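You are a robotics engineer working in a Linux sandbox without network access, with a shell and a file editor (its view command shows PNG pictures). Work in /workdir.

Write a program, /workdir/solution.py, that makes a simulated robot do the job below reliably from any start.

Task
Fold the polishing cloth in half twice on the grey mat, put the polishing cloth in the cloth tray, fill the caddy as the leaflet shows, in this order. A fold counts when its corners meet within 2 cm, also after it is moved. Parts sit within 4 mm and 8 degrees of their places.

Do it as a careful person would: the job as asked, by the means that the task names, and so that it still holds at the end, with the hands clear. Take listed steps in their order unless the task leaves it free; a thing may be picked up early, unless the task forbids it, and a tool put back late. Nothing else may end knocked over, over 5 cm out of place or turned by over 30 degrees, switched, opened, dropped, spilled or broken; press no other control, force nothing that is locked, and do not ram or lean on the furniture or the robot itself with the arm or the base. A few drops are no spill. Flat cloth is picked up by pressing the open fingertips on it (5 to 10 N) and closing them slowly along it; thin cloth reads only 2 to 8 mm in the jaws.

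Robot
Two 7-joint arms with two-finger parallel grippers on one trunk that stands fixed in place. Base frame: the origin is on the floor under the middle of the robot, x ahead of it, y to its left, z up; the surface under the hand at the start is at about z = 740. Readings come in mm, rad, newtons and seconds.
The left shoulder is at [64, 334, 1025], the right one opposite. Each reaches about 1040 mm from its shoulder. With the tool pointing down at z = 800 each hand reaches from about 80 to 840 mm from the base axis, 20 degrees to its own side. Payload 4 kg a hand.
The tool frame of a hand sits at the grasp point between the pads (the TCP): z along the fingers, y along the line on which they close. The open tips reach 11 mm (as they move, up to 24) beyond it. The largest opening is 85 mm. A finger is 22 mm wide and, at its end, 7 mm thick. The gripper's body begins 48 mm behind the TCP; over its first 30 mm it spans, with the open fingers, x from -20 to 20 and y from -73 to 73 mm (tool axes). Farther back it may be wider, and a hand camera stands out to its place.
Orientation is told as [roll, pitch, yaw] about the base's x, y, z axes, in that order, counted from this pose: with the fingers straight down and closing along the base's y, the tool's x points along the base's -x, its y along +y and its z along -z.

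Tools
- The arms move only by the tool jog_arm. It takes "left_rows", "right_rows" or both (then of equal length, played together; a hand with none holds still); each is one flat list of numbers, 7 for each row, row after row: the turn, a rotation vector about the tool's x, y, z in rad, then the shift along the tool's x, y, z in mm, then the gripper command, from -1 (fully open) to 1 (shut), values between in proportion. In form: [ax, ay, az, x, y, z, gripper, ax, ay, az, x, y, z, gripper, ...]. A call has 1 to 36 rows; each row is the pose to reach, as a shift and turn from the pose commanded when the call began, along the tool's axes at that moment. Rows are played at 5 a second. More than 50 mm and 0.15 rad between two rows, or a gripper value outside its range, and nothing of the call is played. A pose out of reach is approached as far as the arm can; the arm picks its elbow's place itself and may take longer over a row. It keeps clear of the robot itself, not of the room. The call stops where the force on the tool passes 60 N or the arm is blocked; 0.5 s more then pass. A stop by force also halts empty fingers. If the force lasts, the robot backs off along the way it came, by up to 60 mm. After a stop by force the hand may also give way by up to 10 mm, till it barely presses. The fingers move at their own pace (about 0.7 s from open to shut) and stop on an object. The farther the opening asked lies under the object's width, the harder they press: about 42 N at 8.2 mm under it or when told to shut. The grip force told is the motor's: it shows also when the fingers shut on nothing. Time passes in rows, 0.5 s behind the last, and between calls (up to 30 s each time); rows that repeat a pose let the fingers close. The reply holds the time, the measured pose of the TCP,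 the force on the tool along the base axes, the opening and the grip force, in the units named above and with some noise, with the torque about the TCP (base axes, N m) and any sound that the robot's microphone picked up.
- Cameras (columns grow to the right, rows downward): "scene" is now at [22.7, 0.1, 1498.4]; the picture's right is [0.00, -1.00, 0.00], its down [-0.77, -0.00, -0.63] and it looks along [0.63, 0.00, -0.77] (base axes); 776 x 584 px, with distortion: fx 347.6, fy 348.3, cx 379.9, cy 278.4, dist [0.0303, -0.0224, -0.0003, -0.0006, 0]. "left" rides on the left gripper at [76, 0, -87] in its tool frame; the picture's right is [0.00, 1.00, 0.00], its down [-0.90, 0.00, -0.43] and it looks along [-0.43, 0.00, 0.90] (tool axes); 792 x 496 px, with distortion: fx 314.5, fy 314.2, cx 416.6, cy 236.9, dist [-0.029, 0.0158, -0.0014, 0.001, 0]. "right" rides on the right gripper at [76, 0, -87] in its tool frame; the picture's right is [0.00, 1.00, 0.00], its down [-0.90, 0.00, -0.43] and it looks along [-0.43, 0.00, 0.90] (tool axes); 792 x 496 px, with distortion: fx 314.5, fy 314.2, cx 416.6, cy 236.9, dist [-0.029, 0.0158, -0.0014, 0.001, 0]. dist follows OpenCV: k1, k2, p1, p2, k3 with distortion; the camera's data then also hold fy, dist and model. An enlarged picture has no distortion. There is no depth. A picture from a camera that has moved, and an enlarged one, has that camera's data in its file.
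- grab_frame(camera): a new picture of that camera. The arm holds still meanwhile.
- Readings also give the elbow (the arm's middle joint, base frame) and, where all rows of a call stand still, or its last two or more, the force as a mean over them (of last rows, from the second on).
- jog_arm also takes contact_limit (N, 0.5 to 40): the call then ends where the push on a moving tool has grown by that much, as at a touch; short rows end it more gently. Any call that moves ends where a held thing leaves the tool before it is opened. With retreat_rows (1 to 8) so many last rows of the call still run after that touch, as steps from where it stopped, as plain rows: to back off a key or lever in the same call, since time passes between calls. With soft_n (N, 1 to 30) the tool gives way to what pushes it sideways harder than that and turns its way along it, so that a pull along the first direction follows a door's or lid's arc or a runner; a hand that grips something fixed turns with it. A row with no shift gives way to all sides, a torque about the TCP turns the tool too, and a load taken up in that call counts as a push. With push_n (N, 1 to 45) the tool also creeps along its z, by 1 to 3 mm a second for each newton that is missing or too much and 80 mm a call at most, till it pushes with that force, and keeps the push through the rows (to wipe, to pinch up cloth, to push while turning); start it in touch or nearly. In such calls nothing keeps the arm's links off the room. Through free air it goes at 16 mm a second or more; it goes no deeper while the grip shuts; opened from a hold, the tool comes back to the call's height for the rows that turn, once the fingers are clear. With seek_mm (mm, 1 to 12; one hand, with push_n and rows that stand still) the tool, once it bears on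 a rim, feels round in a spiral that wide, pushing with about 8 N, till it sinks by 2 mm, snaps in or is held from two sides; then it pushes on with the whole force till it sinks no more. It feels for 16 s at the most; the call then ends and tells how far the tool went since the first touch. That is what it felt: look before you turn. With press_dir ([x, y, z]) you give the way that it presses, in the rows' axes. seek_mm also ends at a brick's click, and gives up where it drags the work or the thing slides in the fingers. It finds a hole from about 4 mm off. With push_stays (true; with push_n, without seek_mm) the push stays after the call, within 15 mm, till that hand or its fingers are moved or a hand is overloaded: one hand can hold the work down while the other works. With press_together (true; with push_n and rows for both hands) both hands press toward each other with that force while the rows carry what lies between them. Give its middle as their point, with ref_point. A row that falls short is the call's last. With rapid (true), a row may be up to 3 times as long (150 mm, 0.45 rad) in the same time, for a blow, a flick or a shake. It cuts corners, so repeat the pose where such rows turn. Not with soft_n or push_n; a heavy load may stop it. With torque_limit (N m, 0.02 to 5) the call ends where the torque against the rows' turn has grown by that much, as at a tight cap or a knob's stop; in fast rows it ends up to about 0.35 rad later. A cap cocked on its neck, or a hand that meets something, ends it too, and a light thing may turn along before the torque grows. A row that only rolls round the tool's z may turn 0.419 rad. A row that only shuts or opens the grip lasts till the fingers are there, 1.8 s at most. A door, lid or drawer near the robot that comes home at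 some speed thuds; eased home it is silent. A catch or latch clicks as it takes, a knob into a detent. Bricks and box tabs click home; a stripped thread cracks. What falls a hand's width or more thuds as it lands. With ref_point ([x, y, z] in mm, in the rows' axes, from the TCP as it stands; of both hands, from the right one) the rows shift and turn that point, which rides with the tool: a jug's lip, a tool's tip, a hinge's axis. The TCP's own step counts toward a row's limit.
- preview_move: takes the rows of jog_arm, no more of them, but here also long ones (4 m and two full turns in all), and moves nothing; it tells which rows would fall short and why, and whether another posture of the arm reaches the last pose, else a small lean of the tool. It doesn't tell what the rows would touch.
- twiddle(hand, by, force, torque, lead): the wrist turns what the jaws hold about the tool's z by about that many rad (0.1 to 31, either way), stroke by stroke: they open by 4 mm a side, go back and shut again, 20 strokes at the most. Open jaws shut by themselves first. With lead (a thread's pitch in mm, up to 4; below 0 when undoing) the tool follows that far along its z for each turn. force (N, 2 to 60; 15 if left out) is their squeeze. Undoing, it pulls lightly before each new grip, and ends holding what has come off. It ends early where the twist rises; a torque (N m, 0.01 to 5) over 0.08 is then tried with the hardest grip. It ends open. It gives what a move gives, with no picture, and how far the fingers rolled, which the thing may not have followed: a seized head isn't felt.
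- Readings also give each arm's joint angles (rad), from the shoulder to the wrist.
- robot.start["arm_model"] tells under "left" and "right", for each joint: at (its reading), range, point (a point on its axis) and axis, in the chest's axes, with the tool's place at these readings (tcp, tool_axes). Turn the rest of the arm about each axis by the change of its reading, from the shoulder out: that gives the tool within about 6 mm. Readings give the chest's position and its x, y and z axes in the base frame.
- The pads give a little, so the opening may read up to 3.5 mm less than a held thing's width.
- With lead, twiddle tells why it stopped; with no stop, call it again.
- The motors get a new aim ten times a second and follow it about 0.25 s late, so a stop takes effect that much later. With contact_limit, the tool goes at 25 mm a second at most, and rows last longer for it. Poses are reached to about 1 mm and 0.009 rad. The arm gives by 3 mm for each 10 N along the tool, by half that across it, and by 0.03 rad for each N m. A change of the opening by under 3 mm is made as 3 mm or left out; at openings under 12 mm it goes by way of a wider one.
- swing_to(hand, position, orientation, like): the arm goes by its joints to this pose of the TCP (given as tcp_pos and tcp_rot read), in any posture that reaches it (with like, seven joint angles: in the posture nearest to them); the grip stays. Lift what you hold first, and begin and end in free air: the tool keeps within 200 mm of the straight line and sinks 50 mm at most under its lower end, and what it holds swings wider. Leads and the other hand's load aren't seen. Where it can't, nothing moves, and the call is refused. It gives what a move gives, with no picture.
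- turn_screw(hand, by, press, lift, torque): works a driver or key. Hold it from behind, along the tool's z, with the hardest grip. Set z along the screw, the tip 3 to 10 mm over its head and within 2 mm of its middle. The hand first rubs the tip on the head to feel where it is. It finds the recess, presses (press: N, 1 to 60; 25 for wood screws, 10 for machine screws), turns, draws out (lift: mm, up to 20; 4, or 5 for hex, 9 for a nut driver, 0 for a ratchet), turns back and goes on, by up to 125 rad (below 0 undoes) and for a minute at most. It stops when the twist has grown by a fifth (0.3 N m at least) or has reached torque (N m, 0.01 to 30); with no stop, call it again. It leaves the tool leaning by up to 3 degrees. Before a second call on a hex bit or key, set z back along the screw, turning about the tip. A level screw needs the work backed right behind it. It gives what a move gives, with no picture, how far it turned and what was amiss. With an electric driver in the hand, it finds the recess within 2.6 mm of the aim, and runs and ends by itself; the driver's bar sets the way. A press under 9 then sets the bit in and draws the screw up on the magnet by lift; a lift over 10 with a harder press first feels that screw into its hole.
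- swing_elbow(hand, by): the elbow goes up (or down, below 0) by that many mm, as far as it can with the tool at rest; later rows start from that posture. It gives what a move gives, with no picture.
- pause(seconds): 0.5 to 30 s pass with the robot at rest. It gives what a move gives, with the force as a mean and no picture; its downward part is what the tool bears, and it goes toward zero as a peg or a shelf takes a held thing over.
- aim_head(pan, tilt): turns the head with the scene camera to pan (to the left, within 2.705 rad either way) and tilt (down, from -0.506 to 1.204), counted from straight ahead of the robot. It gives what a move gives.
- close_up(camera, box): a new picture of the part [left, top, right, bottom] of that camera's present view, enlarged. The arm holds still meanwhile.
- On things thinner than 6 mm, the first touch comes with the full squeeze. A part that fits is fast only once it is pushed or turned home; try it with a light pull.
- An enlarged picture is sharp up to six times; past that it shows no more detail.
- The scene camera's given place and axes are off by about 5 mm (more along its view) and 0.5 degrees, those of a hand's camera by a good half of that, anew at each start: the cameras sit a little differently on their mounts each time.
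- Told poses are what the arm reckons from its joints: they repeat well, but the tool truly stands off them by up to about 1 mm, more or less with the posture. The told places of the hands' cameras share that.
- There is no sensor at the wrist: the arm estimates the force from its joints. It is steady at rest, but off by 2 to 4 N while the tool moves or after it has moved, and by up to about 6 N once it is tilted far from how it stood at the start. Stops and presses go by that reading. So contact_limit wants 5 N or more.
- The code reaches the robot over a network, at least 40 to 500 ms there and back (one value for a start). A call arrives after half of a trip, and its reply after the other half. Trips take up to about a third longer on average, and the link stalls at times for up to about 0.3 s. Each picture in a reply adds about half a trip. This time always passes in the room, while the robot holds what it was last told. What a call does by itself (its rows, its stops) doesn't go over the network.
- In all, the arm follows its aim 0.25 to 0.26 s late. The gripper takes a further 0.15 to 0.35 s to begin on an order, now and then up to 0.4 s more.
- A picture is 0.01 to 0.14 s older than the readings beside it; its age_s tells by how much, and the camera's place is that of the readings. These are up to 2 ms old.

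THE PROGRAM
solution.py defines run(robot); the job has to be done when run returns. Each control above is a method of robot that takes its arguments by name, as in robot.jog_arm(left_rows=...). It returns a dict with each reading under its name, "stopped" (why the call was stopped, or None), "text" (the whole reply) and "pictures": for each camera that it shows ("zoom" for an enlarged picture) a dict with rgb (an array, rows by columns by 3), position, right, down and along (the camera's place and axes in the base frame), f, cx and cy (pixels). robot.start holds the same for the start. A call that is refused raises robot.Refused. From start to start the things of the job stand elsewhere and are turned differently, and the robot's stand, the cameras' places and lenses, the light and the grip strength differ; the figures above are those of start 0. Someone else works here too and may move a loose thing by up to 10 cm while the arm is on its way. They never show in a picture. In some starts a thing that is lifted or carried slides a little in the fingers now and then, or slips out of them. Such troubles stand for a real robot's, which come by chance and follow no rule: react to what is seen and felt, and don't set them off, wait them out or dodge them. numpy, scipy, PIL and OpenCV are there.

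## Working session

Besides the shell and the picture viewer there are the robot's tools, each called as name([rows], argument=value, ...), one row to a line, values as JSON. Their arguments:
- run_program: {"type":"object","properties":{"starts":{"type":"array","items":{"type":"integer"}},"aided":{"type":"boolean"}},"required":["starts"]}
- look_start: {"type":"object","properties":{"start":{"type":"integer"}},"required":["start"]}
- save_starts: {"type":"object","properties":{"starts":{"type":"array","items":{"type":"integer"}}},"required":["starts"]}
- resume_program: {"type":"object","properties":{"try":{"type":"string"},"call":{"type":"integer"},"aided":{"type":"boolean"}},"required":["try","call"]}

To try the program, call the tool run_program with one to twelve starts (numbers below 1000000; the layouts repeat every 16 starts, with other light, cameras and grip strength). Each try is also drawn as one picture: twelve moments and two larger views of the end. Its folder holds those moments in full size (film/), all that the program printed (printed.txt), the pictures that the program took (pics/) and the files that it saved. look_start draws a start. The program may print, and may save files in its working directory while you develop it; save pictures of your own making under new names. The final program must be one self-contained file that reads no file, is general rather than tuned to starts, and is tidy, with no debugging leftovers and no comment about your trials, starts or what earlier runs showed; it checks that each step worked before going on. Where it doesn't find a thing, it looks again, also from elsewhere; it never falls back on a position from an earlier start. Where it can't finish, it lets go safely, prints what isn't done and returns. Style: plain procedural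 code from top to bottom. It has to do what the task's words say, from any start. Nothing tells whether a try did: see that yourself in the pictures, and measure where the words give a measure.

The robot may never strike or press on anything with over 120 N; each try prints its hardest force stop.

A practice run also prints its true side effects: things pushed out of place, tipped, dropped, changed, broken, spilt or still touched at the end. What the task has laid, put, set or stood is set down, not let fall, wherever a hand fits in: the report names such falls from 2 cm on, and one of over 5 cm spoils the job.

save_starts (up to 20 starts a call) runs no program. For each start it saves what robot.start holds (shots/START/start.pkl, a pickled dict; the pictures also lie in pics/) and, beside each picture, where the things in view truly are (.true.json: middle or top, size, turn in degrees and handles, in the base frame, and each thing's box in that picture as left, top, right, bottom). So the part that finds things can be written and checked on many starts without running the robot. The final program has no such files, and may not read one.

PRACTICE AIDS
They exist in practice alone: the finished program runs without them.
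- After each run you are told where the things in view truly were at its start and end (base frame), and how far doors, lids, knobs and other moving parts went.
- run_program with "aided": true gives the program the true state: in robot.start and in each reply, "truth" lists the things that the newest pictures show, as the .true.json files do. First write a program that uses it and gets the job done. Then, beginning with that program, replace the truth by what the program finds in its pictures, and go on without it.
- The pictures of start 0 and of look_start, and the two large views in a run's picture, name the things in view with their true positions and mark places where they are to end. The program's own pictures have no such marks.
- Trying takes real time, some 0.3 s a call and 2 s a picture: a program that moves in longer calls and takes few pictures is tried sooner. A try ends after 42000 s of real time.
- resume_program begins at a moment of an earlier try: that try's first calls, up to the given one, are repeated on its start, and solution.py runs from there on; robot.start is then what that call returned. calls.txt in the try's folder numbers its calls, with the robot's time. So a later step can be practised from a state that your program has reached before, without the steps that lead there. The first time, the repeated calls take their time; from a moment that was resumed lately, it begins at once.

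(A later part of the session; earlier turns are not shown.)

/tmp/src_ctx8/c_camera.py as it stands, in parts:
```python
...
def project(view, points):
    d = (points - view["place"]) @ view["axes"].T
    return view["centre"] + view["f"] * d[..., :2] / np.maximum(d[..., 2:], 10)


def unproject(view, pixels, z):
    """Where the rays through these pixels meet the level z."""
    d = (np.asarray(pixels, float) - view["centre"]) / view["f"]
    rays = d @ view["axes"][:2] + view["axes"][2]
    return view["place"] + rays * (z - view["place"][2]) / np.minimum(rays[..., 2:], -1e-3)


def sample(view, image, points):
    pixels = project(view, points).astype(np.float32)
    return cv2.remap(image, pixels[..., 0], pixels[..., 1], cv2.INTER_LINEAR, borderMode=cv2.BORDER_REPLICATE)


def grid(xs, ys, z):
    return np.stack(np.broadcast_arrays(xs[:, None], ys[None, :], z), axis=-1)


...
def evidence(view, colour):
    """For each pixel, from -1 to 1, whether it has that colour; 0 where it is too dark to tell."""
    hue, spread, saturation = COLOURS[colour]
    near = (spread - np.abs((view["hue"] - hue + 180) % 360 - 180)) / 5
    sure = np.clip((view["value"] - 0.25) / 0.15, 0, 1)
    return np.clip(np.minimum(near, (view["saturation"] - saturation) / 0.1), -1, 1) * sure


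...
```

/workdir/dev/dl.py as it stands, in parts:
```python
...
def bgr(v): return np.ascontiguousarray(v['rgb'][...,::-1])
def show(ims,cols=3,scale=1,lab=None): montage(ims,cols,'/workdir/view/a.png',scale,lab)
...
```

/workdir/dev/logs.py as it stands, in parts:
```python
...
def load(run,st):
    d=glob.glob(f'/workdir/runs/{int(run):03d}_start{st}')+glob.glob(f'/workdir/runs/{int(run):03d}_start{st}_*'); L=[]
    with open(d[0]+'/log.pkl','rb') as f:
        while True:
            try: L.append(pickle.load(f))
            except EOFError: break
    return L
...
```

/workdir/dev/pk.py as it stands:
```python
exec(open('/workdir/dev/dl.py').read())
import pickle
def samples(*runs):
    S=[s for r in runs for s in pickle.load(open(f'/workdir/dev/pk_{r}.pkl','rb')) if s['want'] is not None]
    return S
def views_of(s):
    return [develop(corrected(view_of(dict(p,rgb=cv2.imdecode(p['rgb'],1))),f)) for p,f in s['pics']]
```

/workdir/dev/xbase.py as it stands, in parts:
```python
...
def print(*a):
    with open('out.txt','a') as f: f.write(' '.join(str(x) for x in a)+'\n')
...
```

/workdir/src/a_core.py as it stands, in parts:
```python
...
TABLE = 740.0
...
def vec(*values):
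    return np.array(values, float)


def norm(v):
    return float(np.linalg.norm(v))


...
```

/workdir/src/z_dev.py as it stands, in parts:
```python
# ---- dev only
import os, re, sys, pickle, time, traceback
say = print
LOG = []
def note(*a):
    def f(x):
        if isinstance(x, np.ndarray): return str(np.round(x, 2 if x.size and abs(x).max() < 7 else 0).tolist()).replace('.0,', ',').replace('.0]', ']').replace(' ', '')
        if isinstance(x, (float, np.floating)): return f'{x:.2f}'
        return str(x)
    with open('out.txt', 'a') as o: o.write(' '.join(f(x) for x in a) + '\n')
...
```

View /workdir/view/a.png

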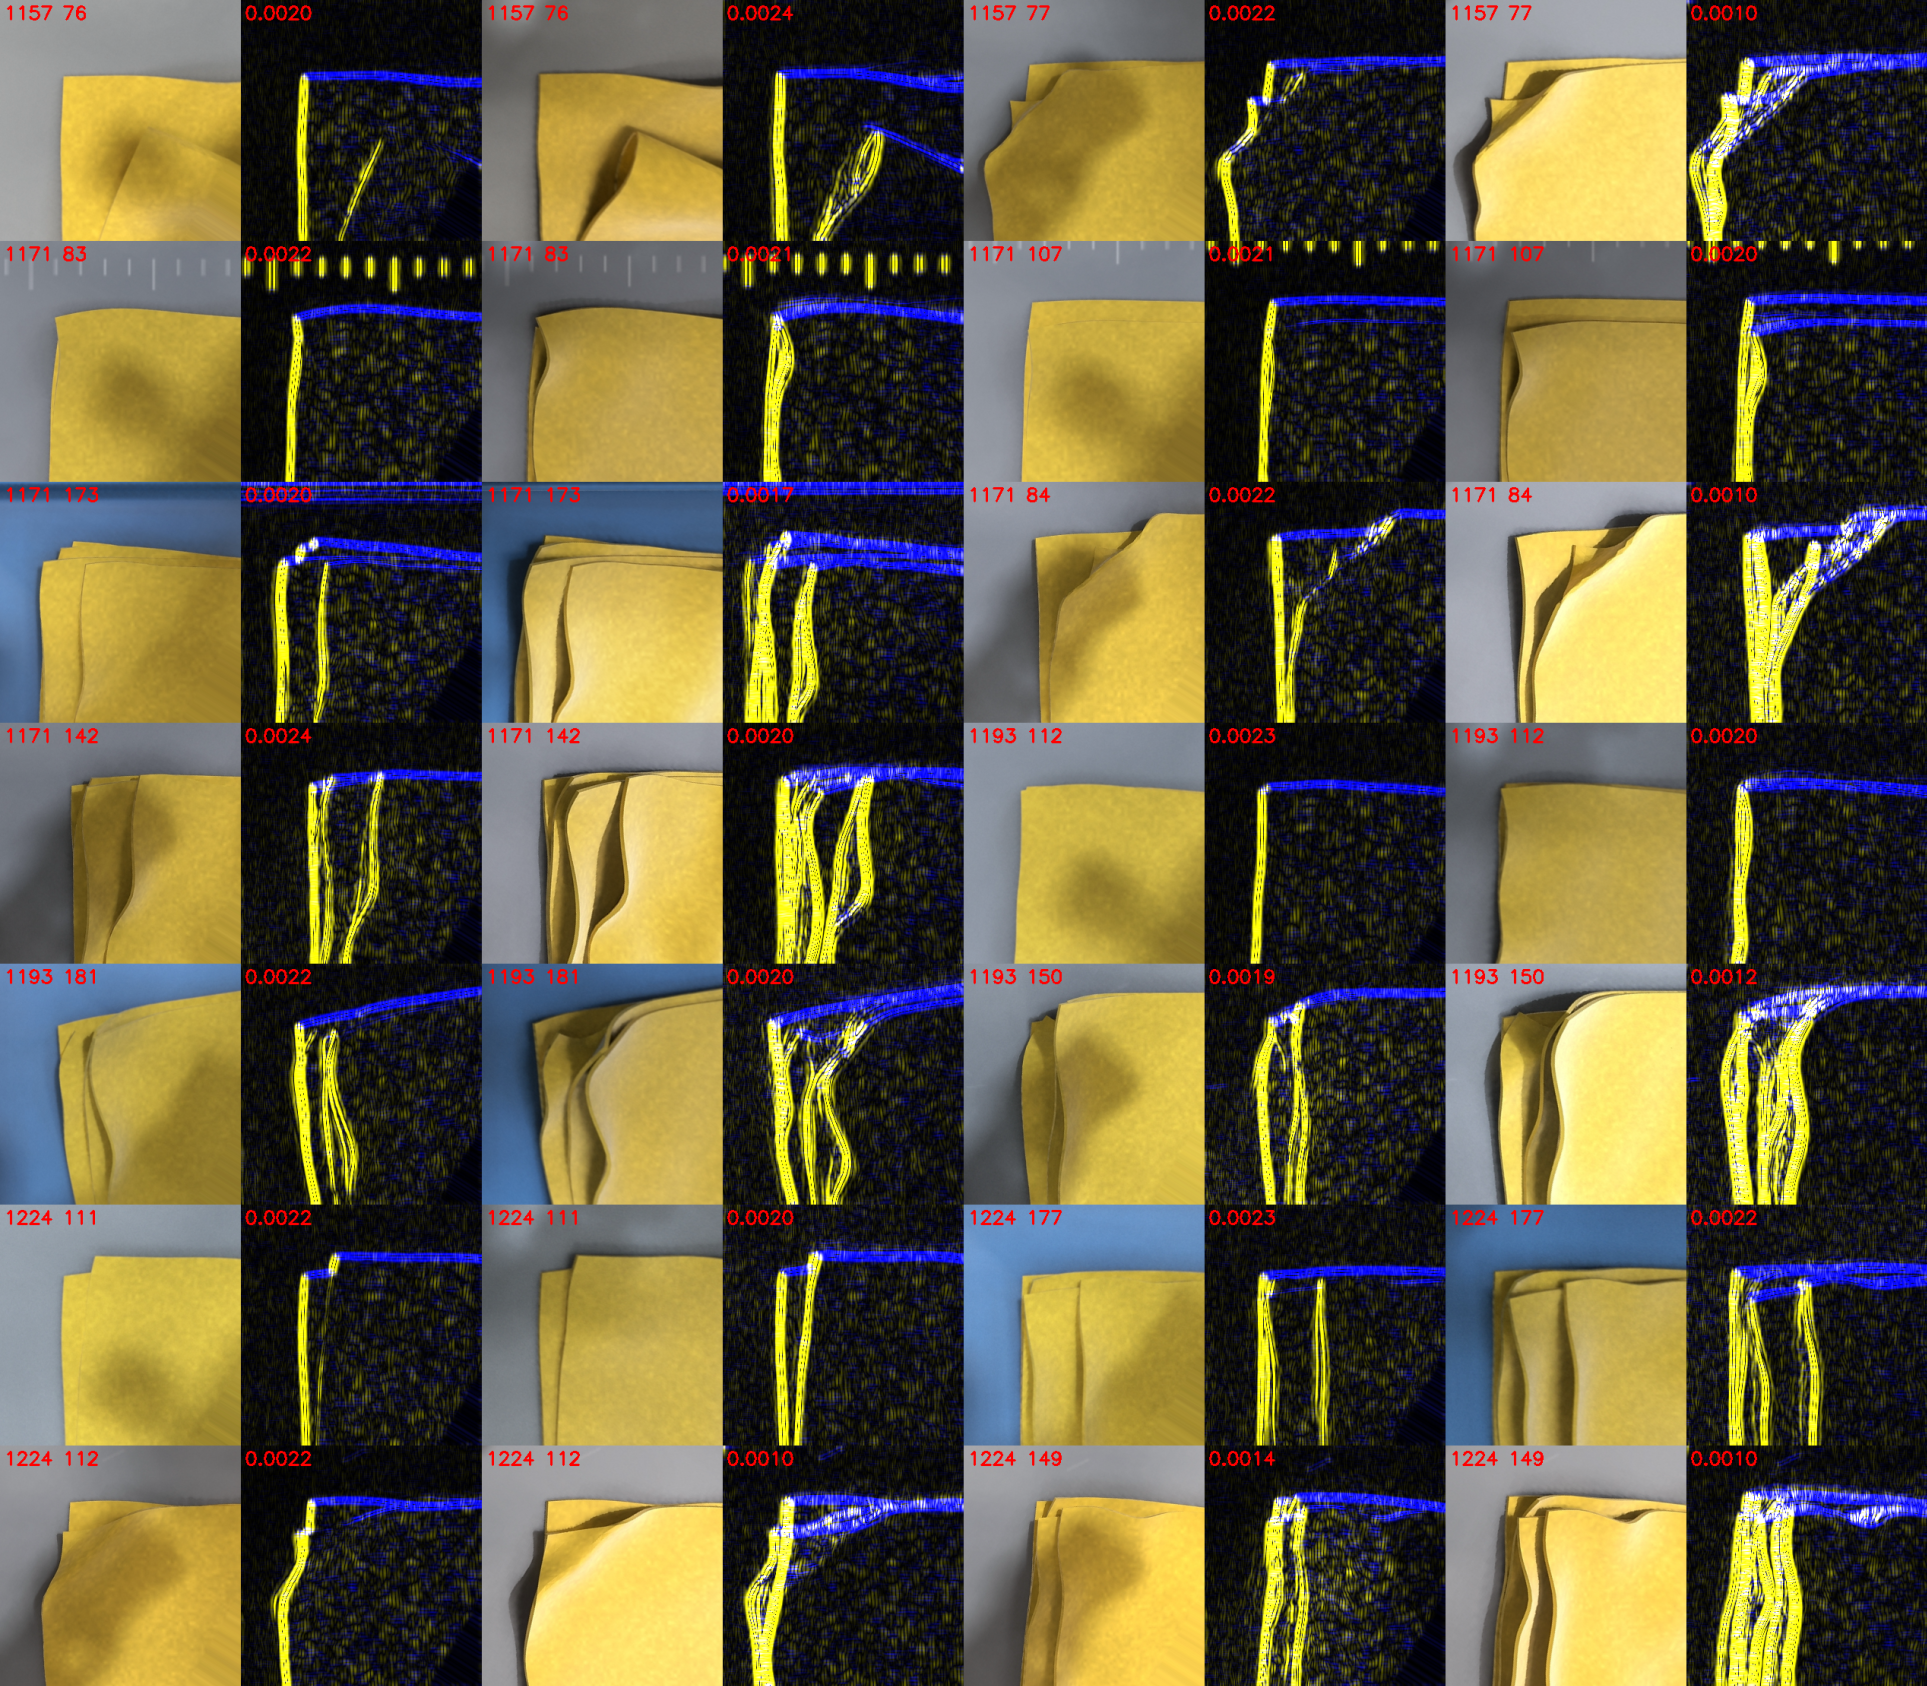

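```bash
cd /workdir && python3 - <<'EOF'
import pickle,numpy as np
S=pickle.load(open('dev/pk_026.pkl','rb'))
for s in S:
    if s['want'] is None: continue
    t=int(s['want']); k=s['k']; o=[i for i in range(4) if i!=t]
    b=min(o,key=lambda i:np.linalg.norm(k[i]-k[t])) if s['stage']==1 else min(o,key=lambda i:k[i,2])
    s['want']=(t,b)
pickle.dump(S,open('dev/pk_026.pkl','wb'))
print([(s['stage'],np.round(s['k'][s['want'][1]]-s['corner']).tolist()) for s in S[:12]])
EOF
python3 dev/p2.py
```

```text
[(1, [7.0, 2.0, 1.0]), (1, [7.0, 1.0, 1.0]), (3, [-12.0, -4.0, 5.0]), (3, [-12.0, -4.0, 5.0]), (1, [-7.0, -1.0, 1.0]), (1, [-10.0, 0.0, 1.0]), (2, [-11.0, 3.0, 1.0]), (2, [-11.0, 3.0, 1.0]), (1, [-0.0, -2.0, 3.0]), (1, [-0.0, -3.0, 3.0]), (1, [-1.0, -2.0, 2.0]), (1, [-1.0, -2.0, 2.0])]
175 58 [ 3.14324203e+00  4.56670304e+00  4.91711497e-03  8.00000000e+00
  1.00000000e+00 -1.00000000e+00] [0.00217566 0.00359309 0.00602058 0.00860165]
```

View /workdir/view/a.png

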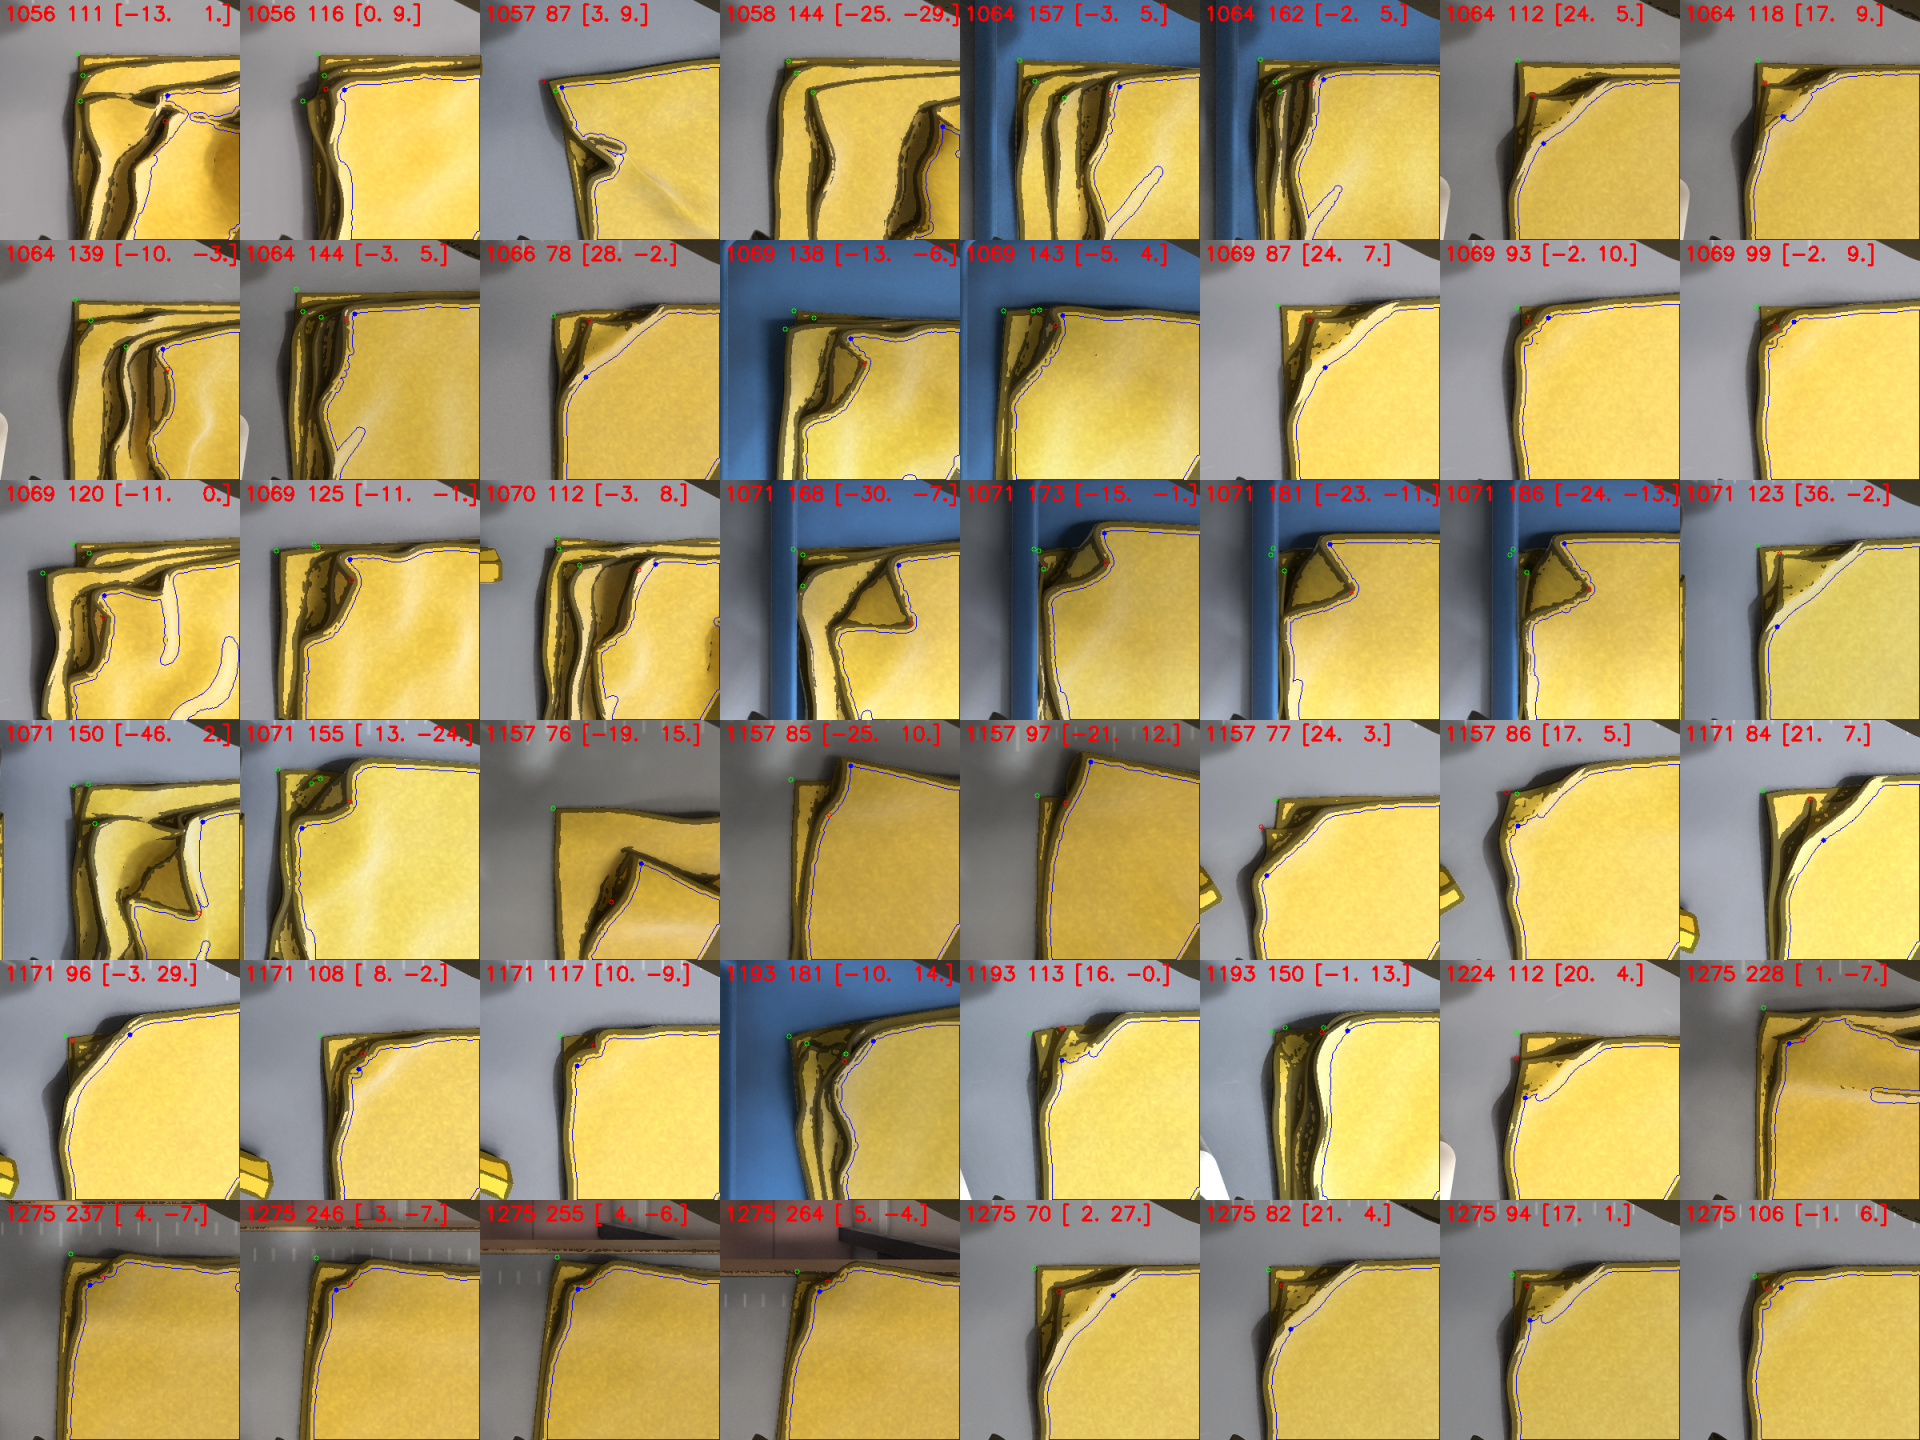

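```bash
cd /workdir && cat > dev/p3.py <<'EOF'
exec(open('/workdir/dev/pk.py').read())
CELL=0.4
PAR=dict(lo=0.02,hi=0.06,base=0.4,lam=0.9,skip=7,slope=0.1,along=3.0,ang=0.55,neg=0.4,far=68)
def arm(g,ok,P):
    """rows run inward across the edge, columns inward along it"""
    best=0; straight=0
    H,W=g.shape
    for k in (-0.8,-0.4,0,0.4,0.8):
        n=7; ker=np.zeros((2*n+1,2*n+1),np.float32); x,y=np.meshgrid(np.arange(-n,n+1),np.arange(-n,n+1))
        u=(y-k*x)/np.hypot(1,k); w=(x+k*y)/np.hypot(1,k)
        ker=(u*np.exp(-u*u/1.3)-0.085*u*np.exp(-u*u/8))*np.exp(-w*w/(2*P['along']**2)); ker/=np.abs(ker).sum()/2
        r=cv2.filter2D(g,-1,ker.astype(np.float32)); r=np.maximum(r,-P['neg']*r)
        best=np.maximum(best,r*(1-0.3*abs(k)))
        if abs(k)<P['ang']: straight=np.maximum(straight,r)
    ev=np.clip((best-P['lo'])/(P['hi']-P['lo']),0,1)*ok
    pen=np.clip((straight-P['lo'])/(P['hi']-P['lo']),0,1)*(straight>=best)*ok
    inside=np.maximum.accumulate(pen[::-1],axis=0)[::-1]
    inside=np.vstack([inside[P['skip']:],np.zeros((P['skip'],W))])
    gain=ev-P['base']-P['lam']*inside
    for j in range(W-2,-1,-1):
        c=np.pad(gain[:,j+1],1,constant_values=-1e9)
        gain[:,j]+=np.maximum(c[1:-1],np.maximum(c[:-2],c[2:])-P['slope'])
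    return gain,ev,pen
def prep(v,s,z,far):
    t=np.arange(-40,far,CELL); cells=s['corner']+grid(t,-s['side']*t,z)
    img=cv2.GaussianBlur(np.log(v['rgb'][...,:2].astype(np.float32).mean(axis=2)+6),(0,0),0.6)
    g=sample(v,img,cells); yellow=sample(v,evidence(v,'yellow'),cells)>0
    px=project(v,cells); shown=np.all((px>2)&(px<np.array(v['rgb'].shape[1::-1])-3),axis=-1)
    blue=sample(v,np.log(v['rgb'][...,2].astype(np.float32)+6),cells)
    g=np.where(yellow,g,np.minimum(g,np.median(g[yellow])-0.5))
    ok=cv2.dilate(yellow.astype(np.uint8),np.ones((3,3)))*shown
    return cells,g,ok,sample(v,bgr(v),cells)
def top_tip(pre,P,dbg=None):
    cells,g,ok,im=pre
    A,ea,pa=arm(g,ok,P); B,eb,pb=arm(g.T.copy(),ok.T,P)
    tot=np.where(ok>0,A+B.T,-1e9); i=np.unravel_index(np.argmax(tot),tot.shape)
    if dbg is not None:
        im=im.copy()
        for G,tr_ in ((A,0),(B,1)):
            r,c=i[::-1] if tr_ else i
            for j in range(c,G.shape[1]):
                im[(j,r) if tr_ else (r,j)]=(255,0,0)
                if j+1<G.shape[1]: r=max(range(max(r-1,0),min(r+2,G.shape[0])),key=lambda q:G[q,j+1]-P['slope']*(q!=r))
        dbg.append(im); dbg.append((np.dstack([pa,np.maximum(ea,eb.T)*0.6,pb.T])*255).astype(np.uint8))
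    return cells[i],i
def run_all(P,draw=False):
    R=[]; ims=[];lab=[]
    for s,v,pre in D:
        z=s['height']; d=[] if draw else None
        p,i=top_tip(pre,P,d); t=s['k'][s['want'][0]]
        q=unproject(v,project(v,t),TABLE+z); err=((p-q)*vec(1,-s['side'],1))[:2]
        R.append(err)
        if draw and norm(err-vec(1,2))>5:
            for j,kk in enumerate(s['k']):
                q=(unproject(v,project(v,kk),TABLE+z)-s['corner'])*vec(1,-s['side'],1); pp=((q[1::-1]+40)/CELL).astype(int)
                cv2.circle(d[0],tuple(map(int,pp)),3,(0,0,255) if j==s['want'][0] else (0,255,0),1)
            cv2.circle(d[0],(int(i[1]),int(i[0])),3,(255,0,0),-1)
            ims+=d; lab+=[f"{s['st']} {s['n']} {np.round(err)}",'']
    R=np.array(R); m=np.median(R,axis=0); e=np.linalg.norm(R-m,axis=1)
    if draw: show(ims[:56],8,0.88,lab)
    return m.round(1),(e>3).sum(),(e>5).sum(),(e>10).sum(),np.minimum(e,12).mean().round(2)
S=[s for s in samples('026','027') if s['st'] not in (1071,) and norm(s['k'][s['want'][0]]-s['corner'])<60]
D=[]
for s in S:
    v=views_of(s)[-1]; D.append((s,{k:v[k] for k in ('place','f','axes','centre')},prep(v,s,s['height'],PAR['far'])))
if __name__=='__main__': print(len(D),run_all(PAR,True))
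EOF
time python3 dev/p3.py
```

```text
163 (array([-0.7,  0.1]), np.int64(74), np.int64(54), np.int64(37), np.float64(4.73))
real	1m7.258s
user	1m5.712s
sys	0m1.957s
```

View /workdir/view/a.png

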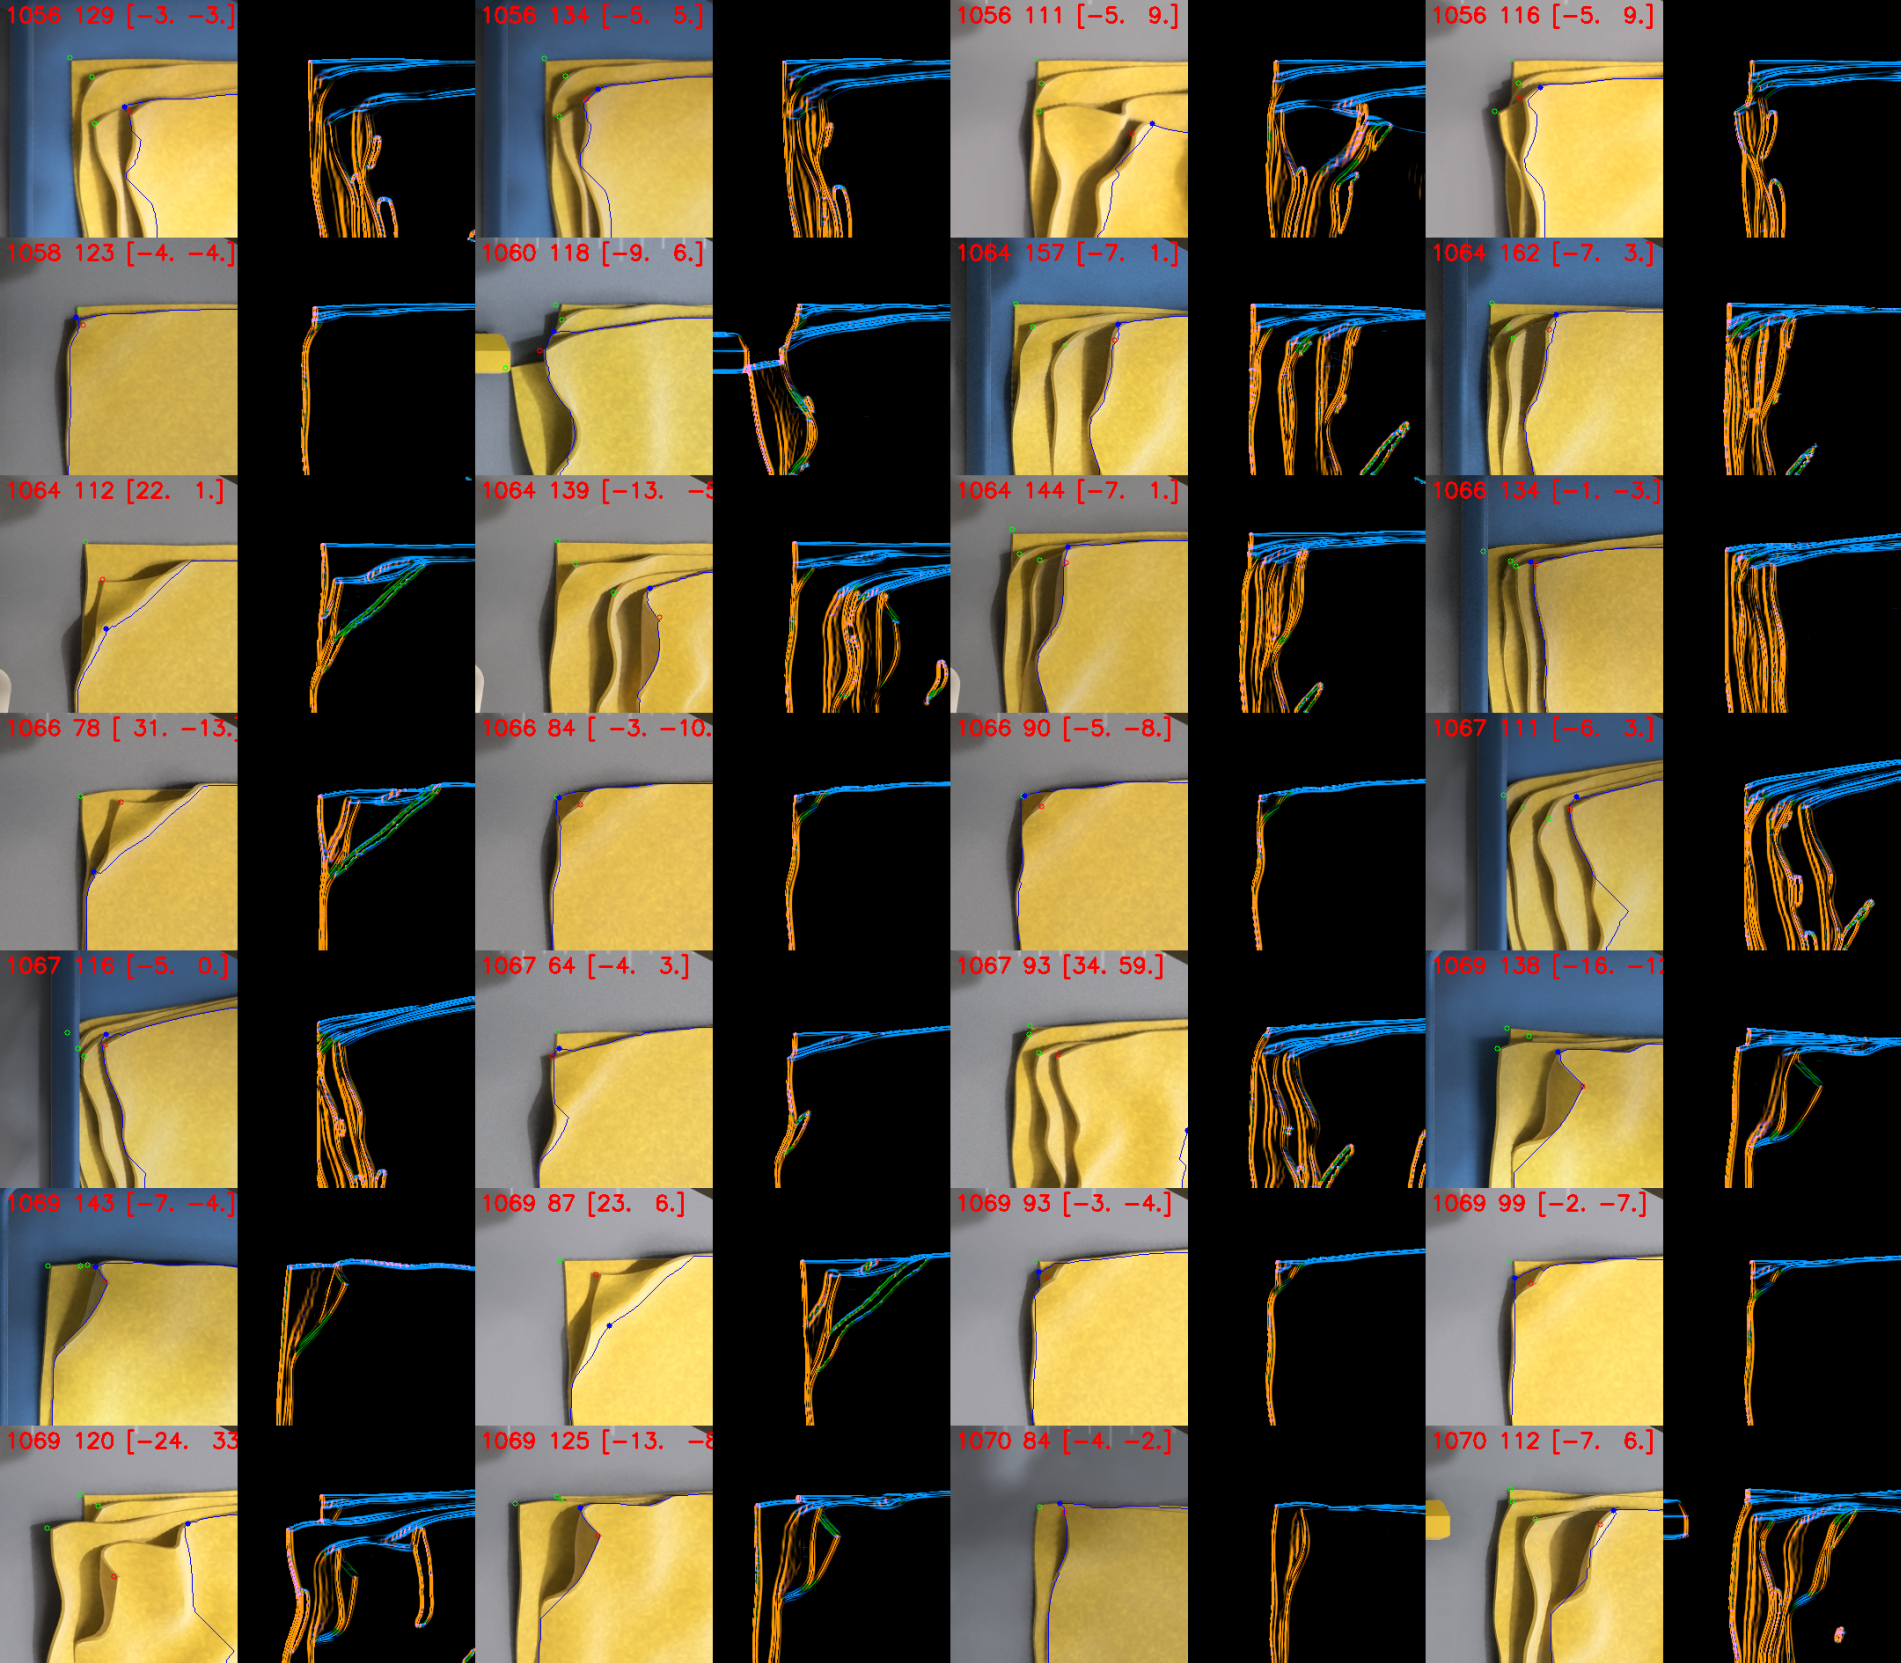

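```bash
cd /workdir && python3 - <<'EOF'
s=open('dev/p3.py').read()
s=s.replace("yellow=sample(v,evidence(v,'yellow'),cells)>0","yellow=sample(v,((np.abs(v['hue']-48)<20)&(v['saturation']>0.17)).astype(np.float32),cells)>0.5")
s=s.replace("""D=[]
for s in S:
    v=views_of(s)[-1]; D.append((s,{k:v[k] for k in ('place','f','axes','centre')},prep(v,s,s['height'],PAR['far'])))
""","""import os
if os.path.exists('/tmp/D.pkl'): D=pickle.load(open('/tmp/D.pkl','rb'))
else:
    D=[]
    for s in S:
        v=views_of(s)[-1]; D.append((dict(s,pics=None),{k:v[k] for k in ('place','f','axes','centre')},prep(v,s,s['height'],PAR['far'])))
    pickle.dump(D,open('/tmp/D.pkl','wb'))
""").replace("norm(err-vec(1,2))>5","norm(err-vec(-1,0))>7")
open('dev/p3.py','w').write(s)
EOF
rm -f /tmp/D.pkl; time python3 dev/p3.py
```

```text
163 (array([-0.9, -0.3]), np.int64(64), np.int64(45), np.int64(24), np.float64(3.89))
real	1m8.542s
user	1m2.236s
sys	0m6.759s
```

View /workdir/view/a.png

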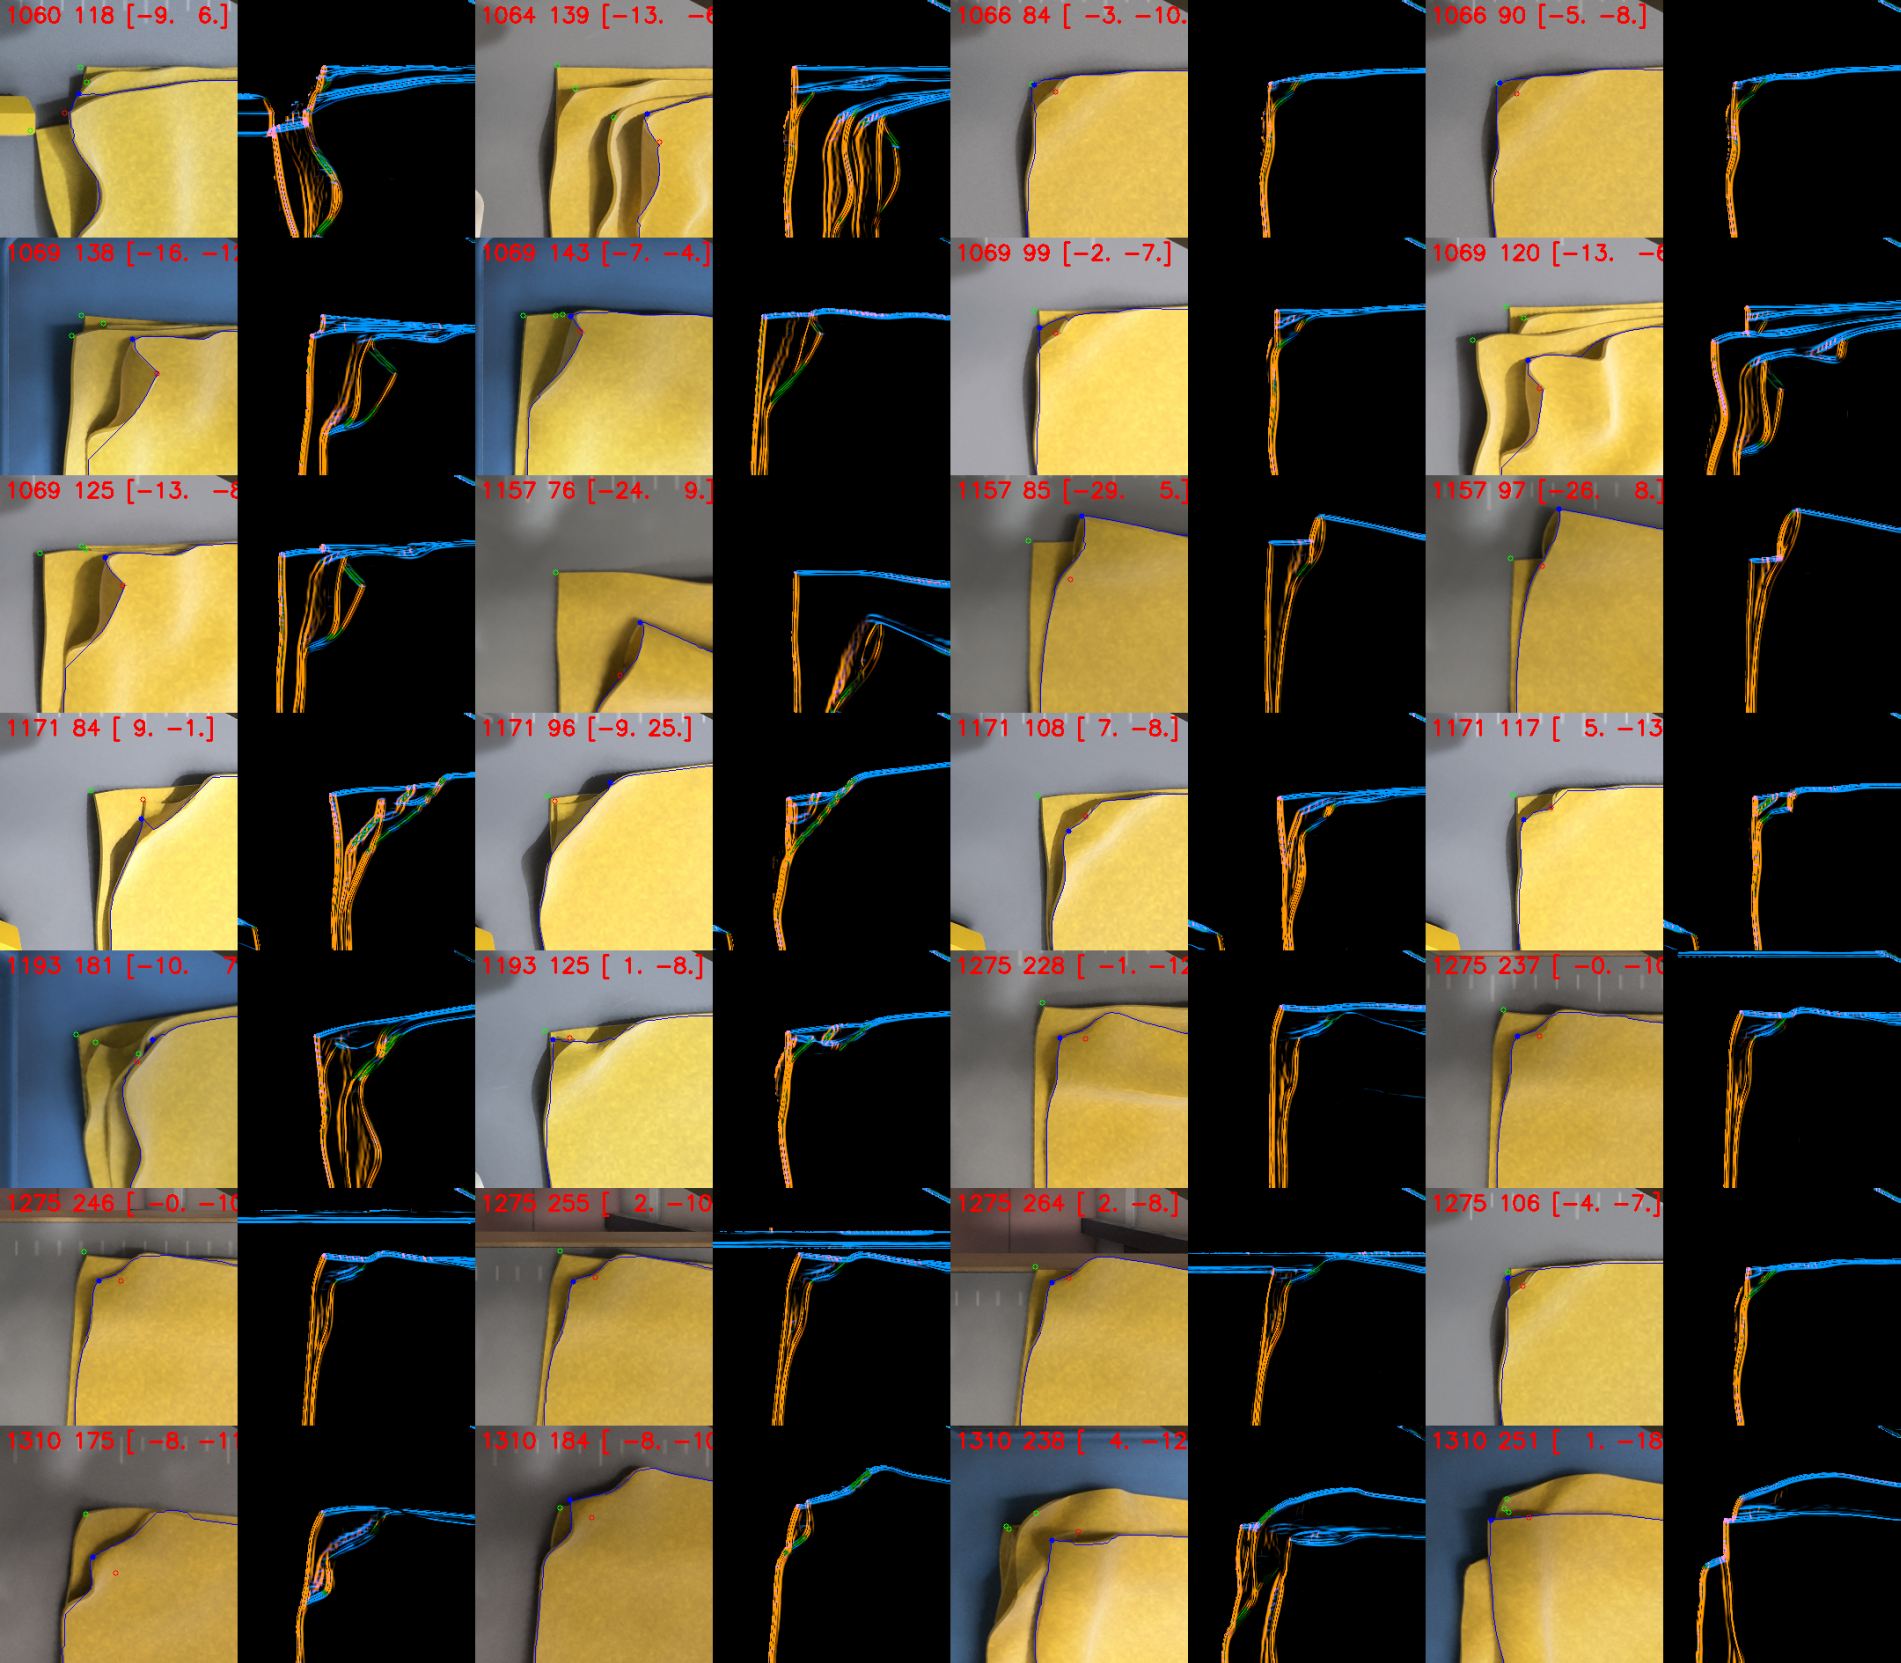

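```bash
cd /workdir && cat > dev/p4.py <<'EOF'
__name__='x'
exec(open('/workdir/dev/p3.py').read())
def ev(P,verbose=False):
    R=[]
    for s,v,pre in D:
        if s['st'] in (1157,1310) and s['hand']=='left' or s['st']==1275 and s['n']>200: continue
        p,i=top_tip(pre,P); t=s['k'][s['want'][0]]
        R.append((*((p-t)*vec(1,-s['side'],1))[:2],t[2]-TABLE,s['stage']+(3*(s['side']>0)),s['st'],s['n']))
    R=np.array(R); E=[]
    for g in (4,1,2,3):
        r=R[R[:,3]==g]; m=np.median(r[:,:2],axis=0); e=np.linalg.norm(r[:,:2]-m,axis=1); E+=list(e)
        if verbose:
            print('grp',g,len(r),'bias',m.round(1),'z',np.percentile(r[:,2],[10,50,90]),'err',np.percentile(e,[50,75,90,100]).round(1))
            print('   ',[(int(a[4]),int(a[5]),*(a[:2]-m).round().tolist(),a[2]) for a,x in zip(r,e) if x>6])
    E=np.array(E); return len(E),(E>3).sum(),(E>5).sum(),(E>8).sum(),np.minimum(E,12).mean().round(2)
print(ev(PAR,True))
for k,vals in dict(lo=(0.012,0.03),hi=(0.04,0.1),base=(0.25,0.55),lam=(0.5,1.4),skip=(5,10),slope=(0.03,0.25),neg=(0,0.8),ang=(0.1,)).items():
    for x in vals: print(k,x,*ev(dict(PAR,**{k:x})),flush=True)
EOF
time python3 dev/p4.py
```

```text
grp 4 40 bias [-0.8 -1.3] z [1.  2.5 6. ] err [1.6 2.4 3.5 4.7]
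    []
grp 1 45 bias [-0.1  0.9] z [ 3.  6. 11.] err [ 2.1  4.4  9.5 25.3]
    [(1171, 84, 8.0, -3.0, np.float64(3.0)), (1171, 96, -9.0, 24.0, np.float64(3.0)), (1171, 108, 10.0, -2.0, np.float64(12.0)), (1171, 117, 8.0, -7.0, np.float64(12.0)), (1310, 176, 9.0, 8.0, np.float64(7.0)), (1334, 107, -7.0, 8.0, np.float64(4.0))]
grp 2 32 bias [0.1 5.5] z [10. 15. 23.] err [ 3.7  6.9 10.  27.5]
    [(1060, 118, -5.0, 6.0, np.float64(17.0)), (1064, 139, -6.0, 3.0, np.float64(23.0)), (1064, 144, -1.0, 7.0, np.float64(25.0)), (1069, 125, -6.0, -1.0, np.float64(25.0)), (1193, 150, 2.0, 9.0, np.float64(24.0)), (1193, 163, 3.0, 10.0, np.float64(23.0)), (1293, 124, -0.0, -10.0, np.float64(7.0)), (1293, 137, 0.0, -8.0, np.float64(9.0)), (1293, 147, 0.0, -7.0, np.float64(10.0)), (1310, 210, 27.0, 2.0, np.float64(17.0)), (1310, 220, 3.0, -20.0, np.float64(12.0))]
grp 3 29 bias [0.2 3.5] z [14.  17.  25.2] err [ 2.6  4.1  7.2 17.1]
    [(1056, 134, -2.0, 7.0, np.float64(20.0)), (1064, 157, -3.0, 8.0, np.float64(24.0)), (1064, 162, -1.0, 8.0, np.float64(26.0)), (1069, 138, -7.0, 1.0, np.float64(30.0)), (1193, 181, -3.0, 17.0, np.float64(29.0))]
(146, np.int64(53), np.int64(29), np.int64(15), np.float64(3.34))
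lo 0.012 146 56 32 17 3.51
lo 0.03 146 49 29 15 3.24
hi 0.04 146 68 40 18 3.84
hi 0.1 146 52 32 14 3.27
base 0.25 146 50 26 16 3.17
base 0.55 146 55 29 16 3.43
lam 0.5 146 61 29 14 3.35
lam 1.4 146 68 39 18 3.97
skip 5 146 57 30 16 3.38
skip 10 146 63 30 15 3.51
slope 0.03 146 57 31 17 3.5
slope 0.25 146 51 28 13 3.2
Still running in the background as job /tmp/bash_jobs.1000/c7896ea223bb (pid 11802).
```

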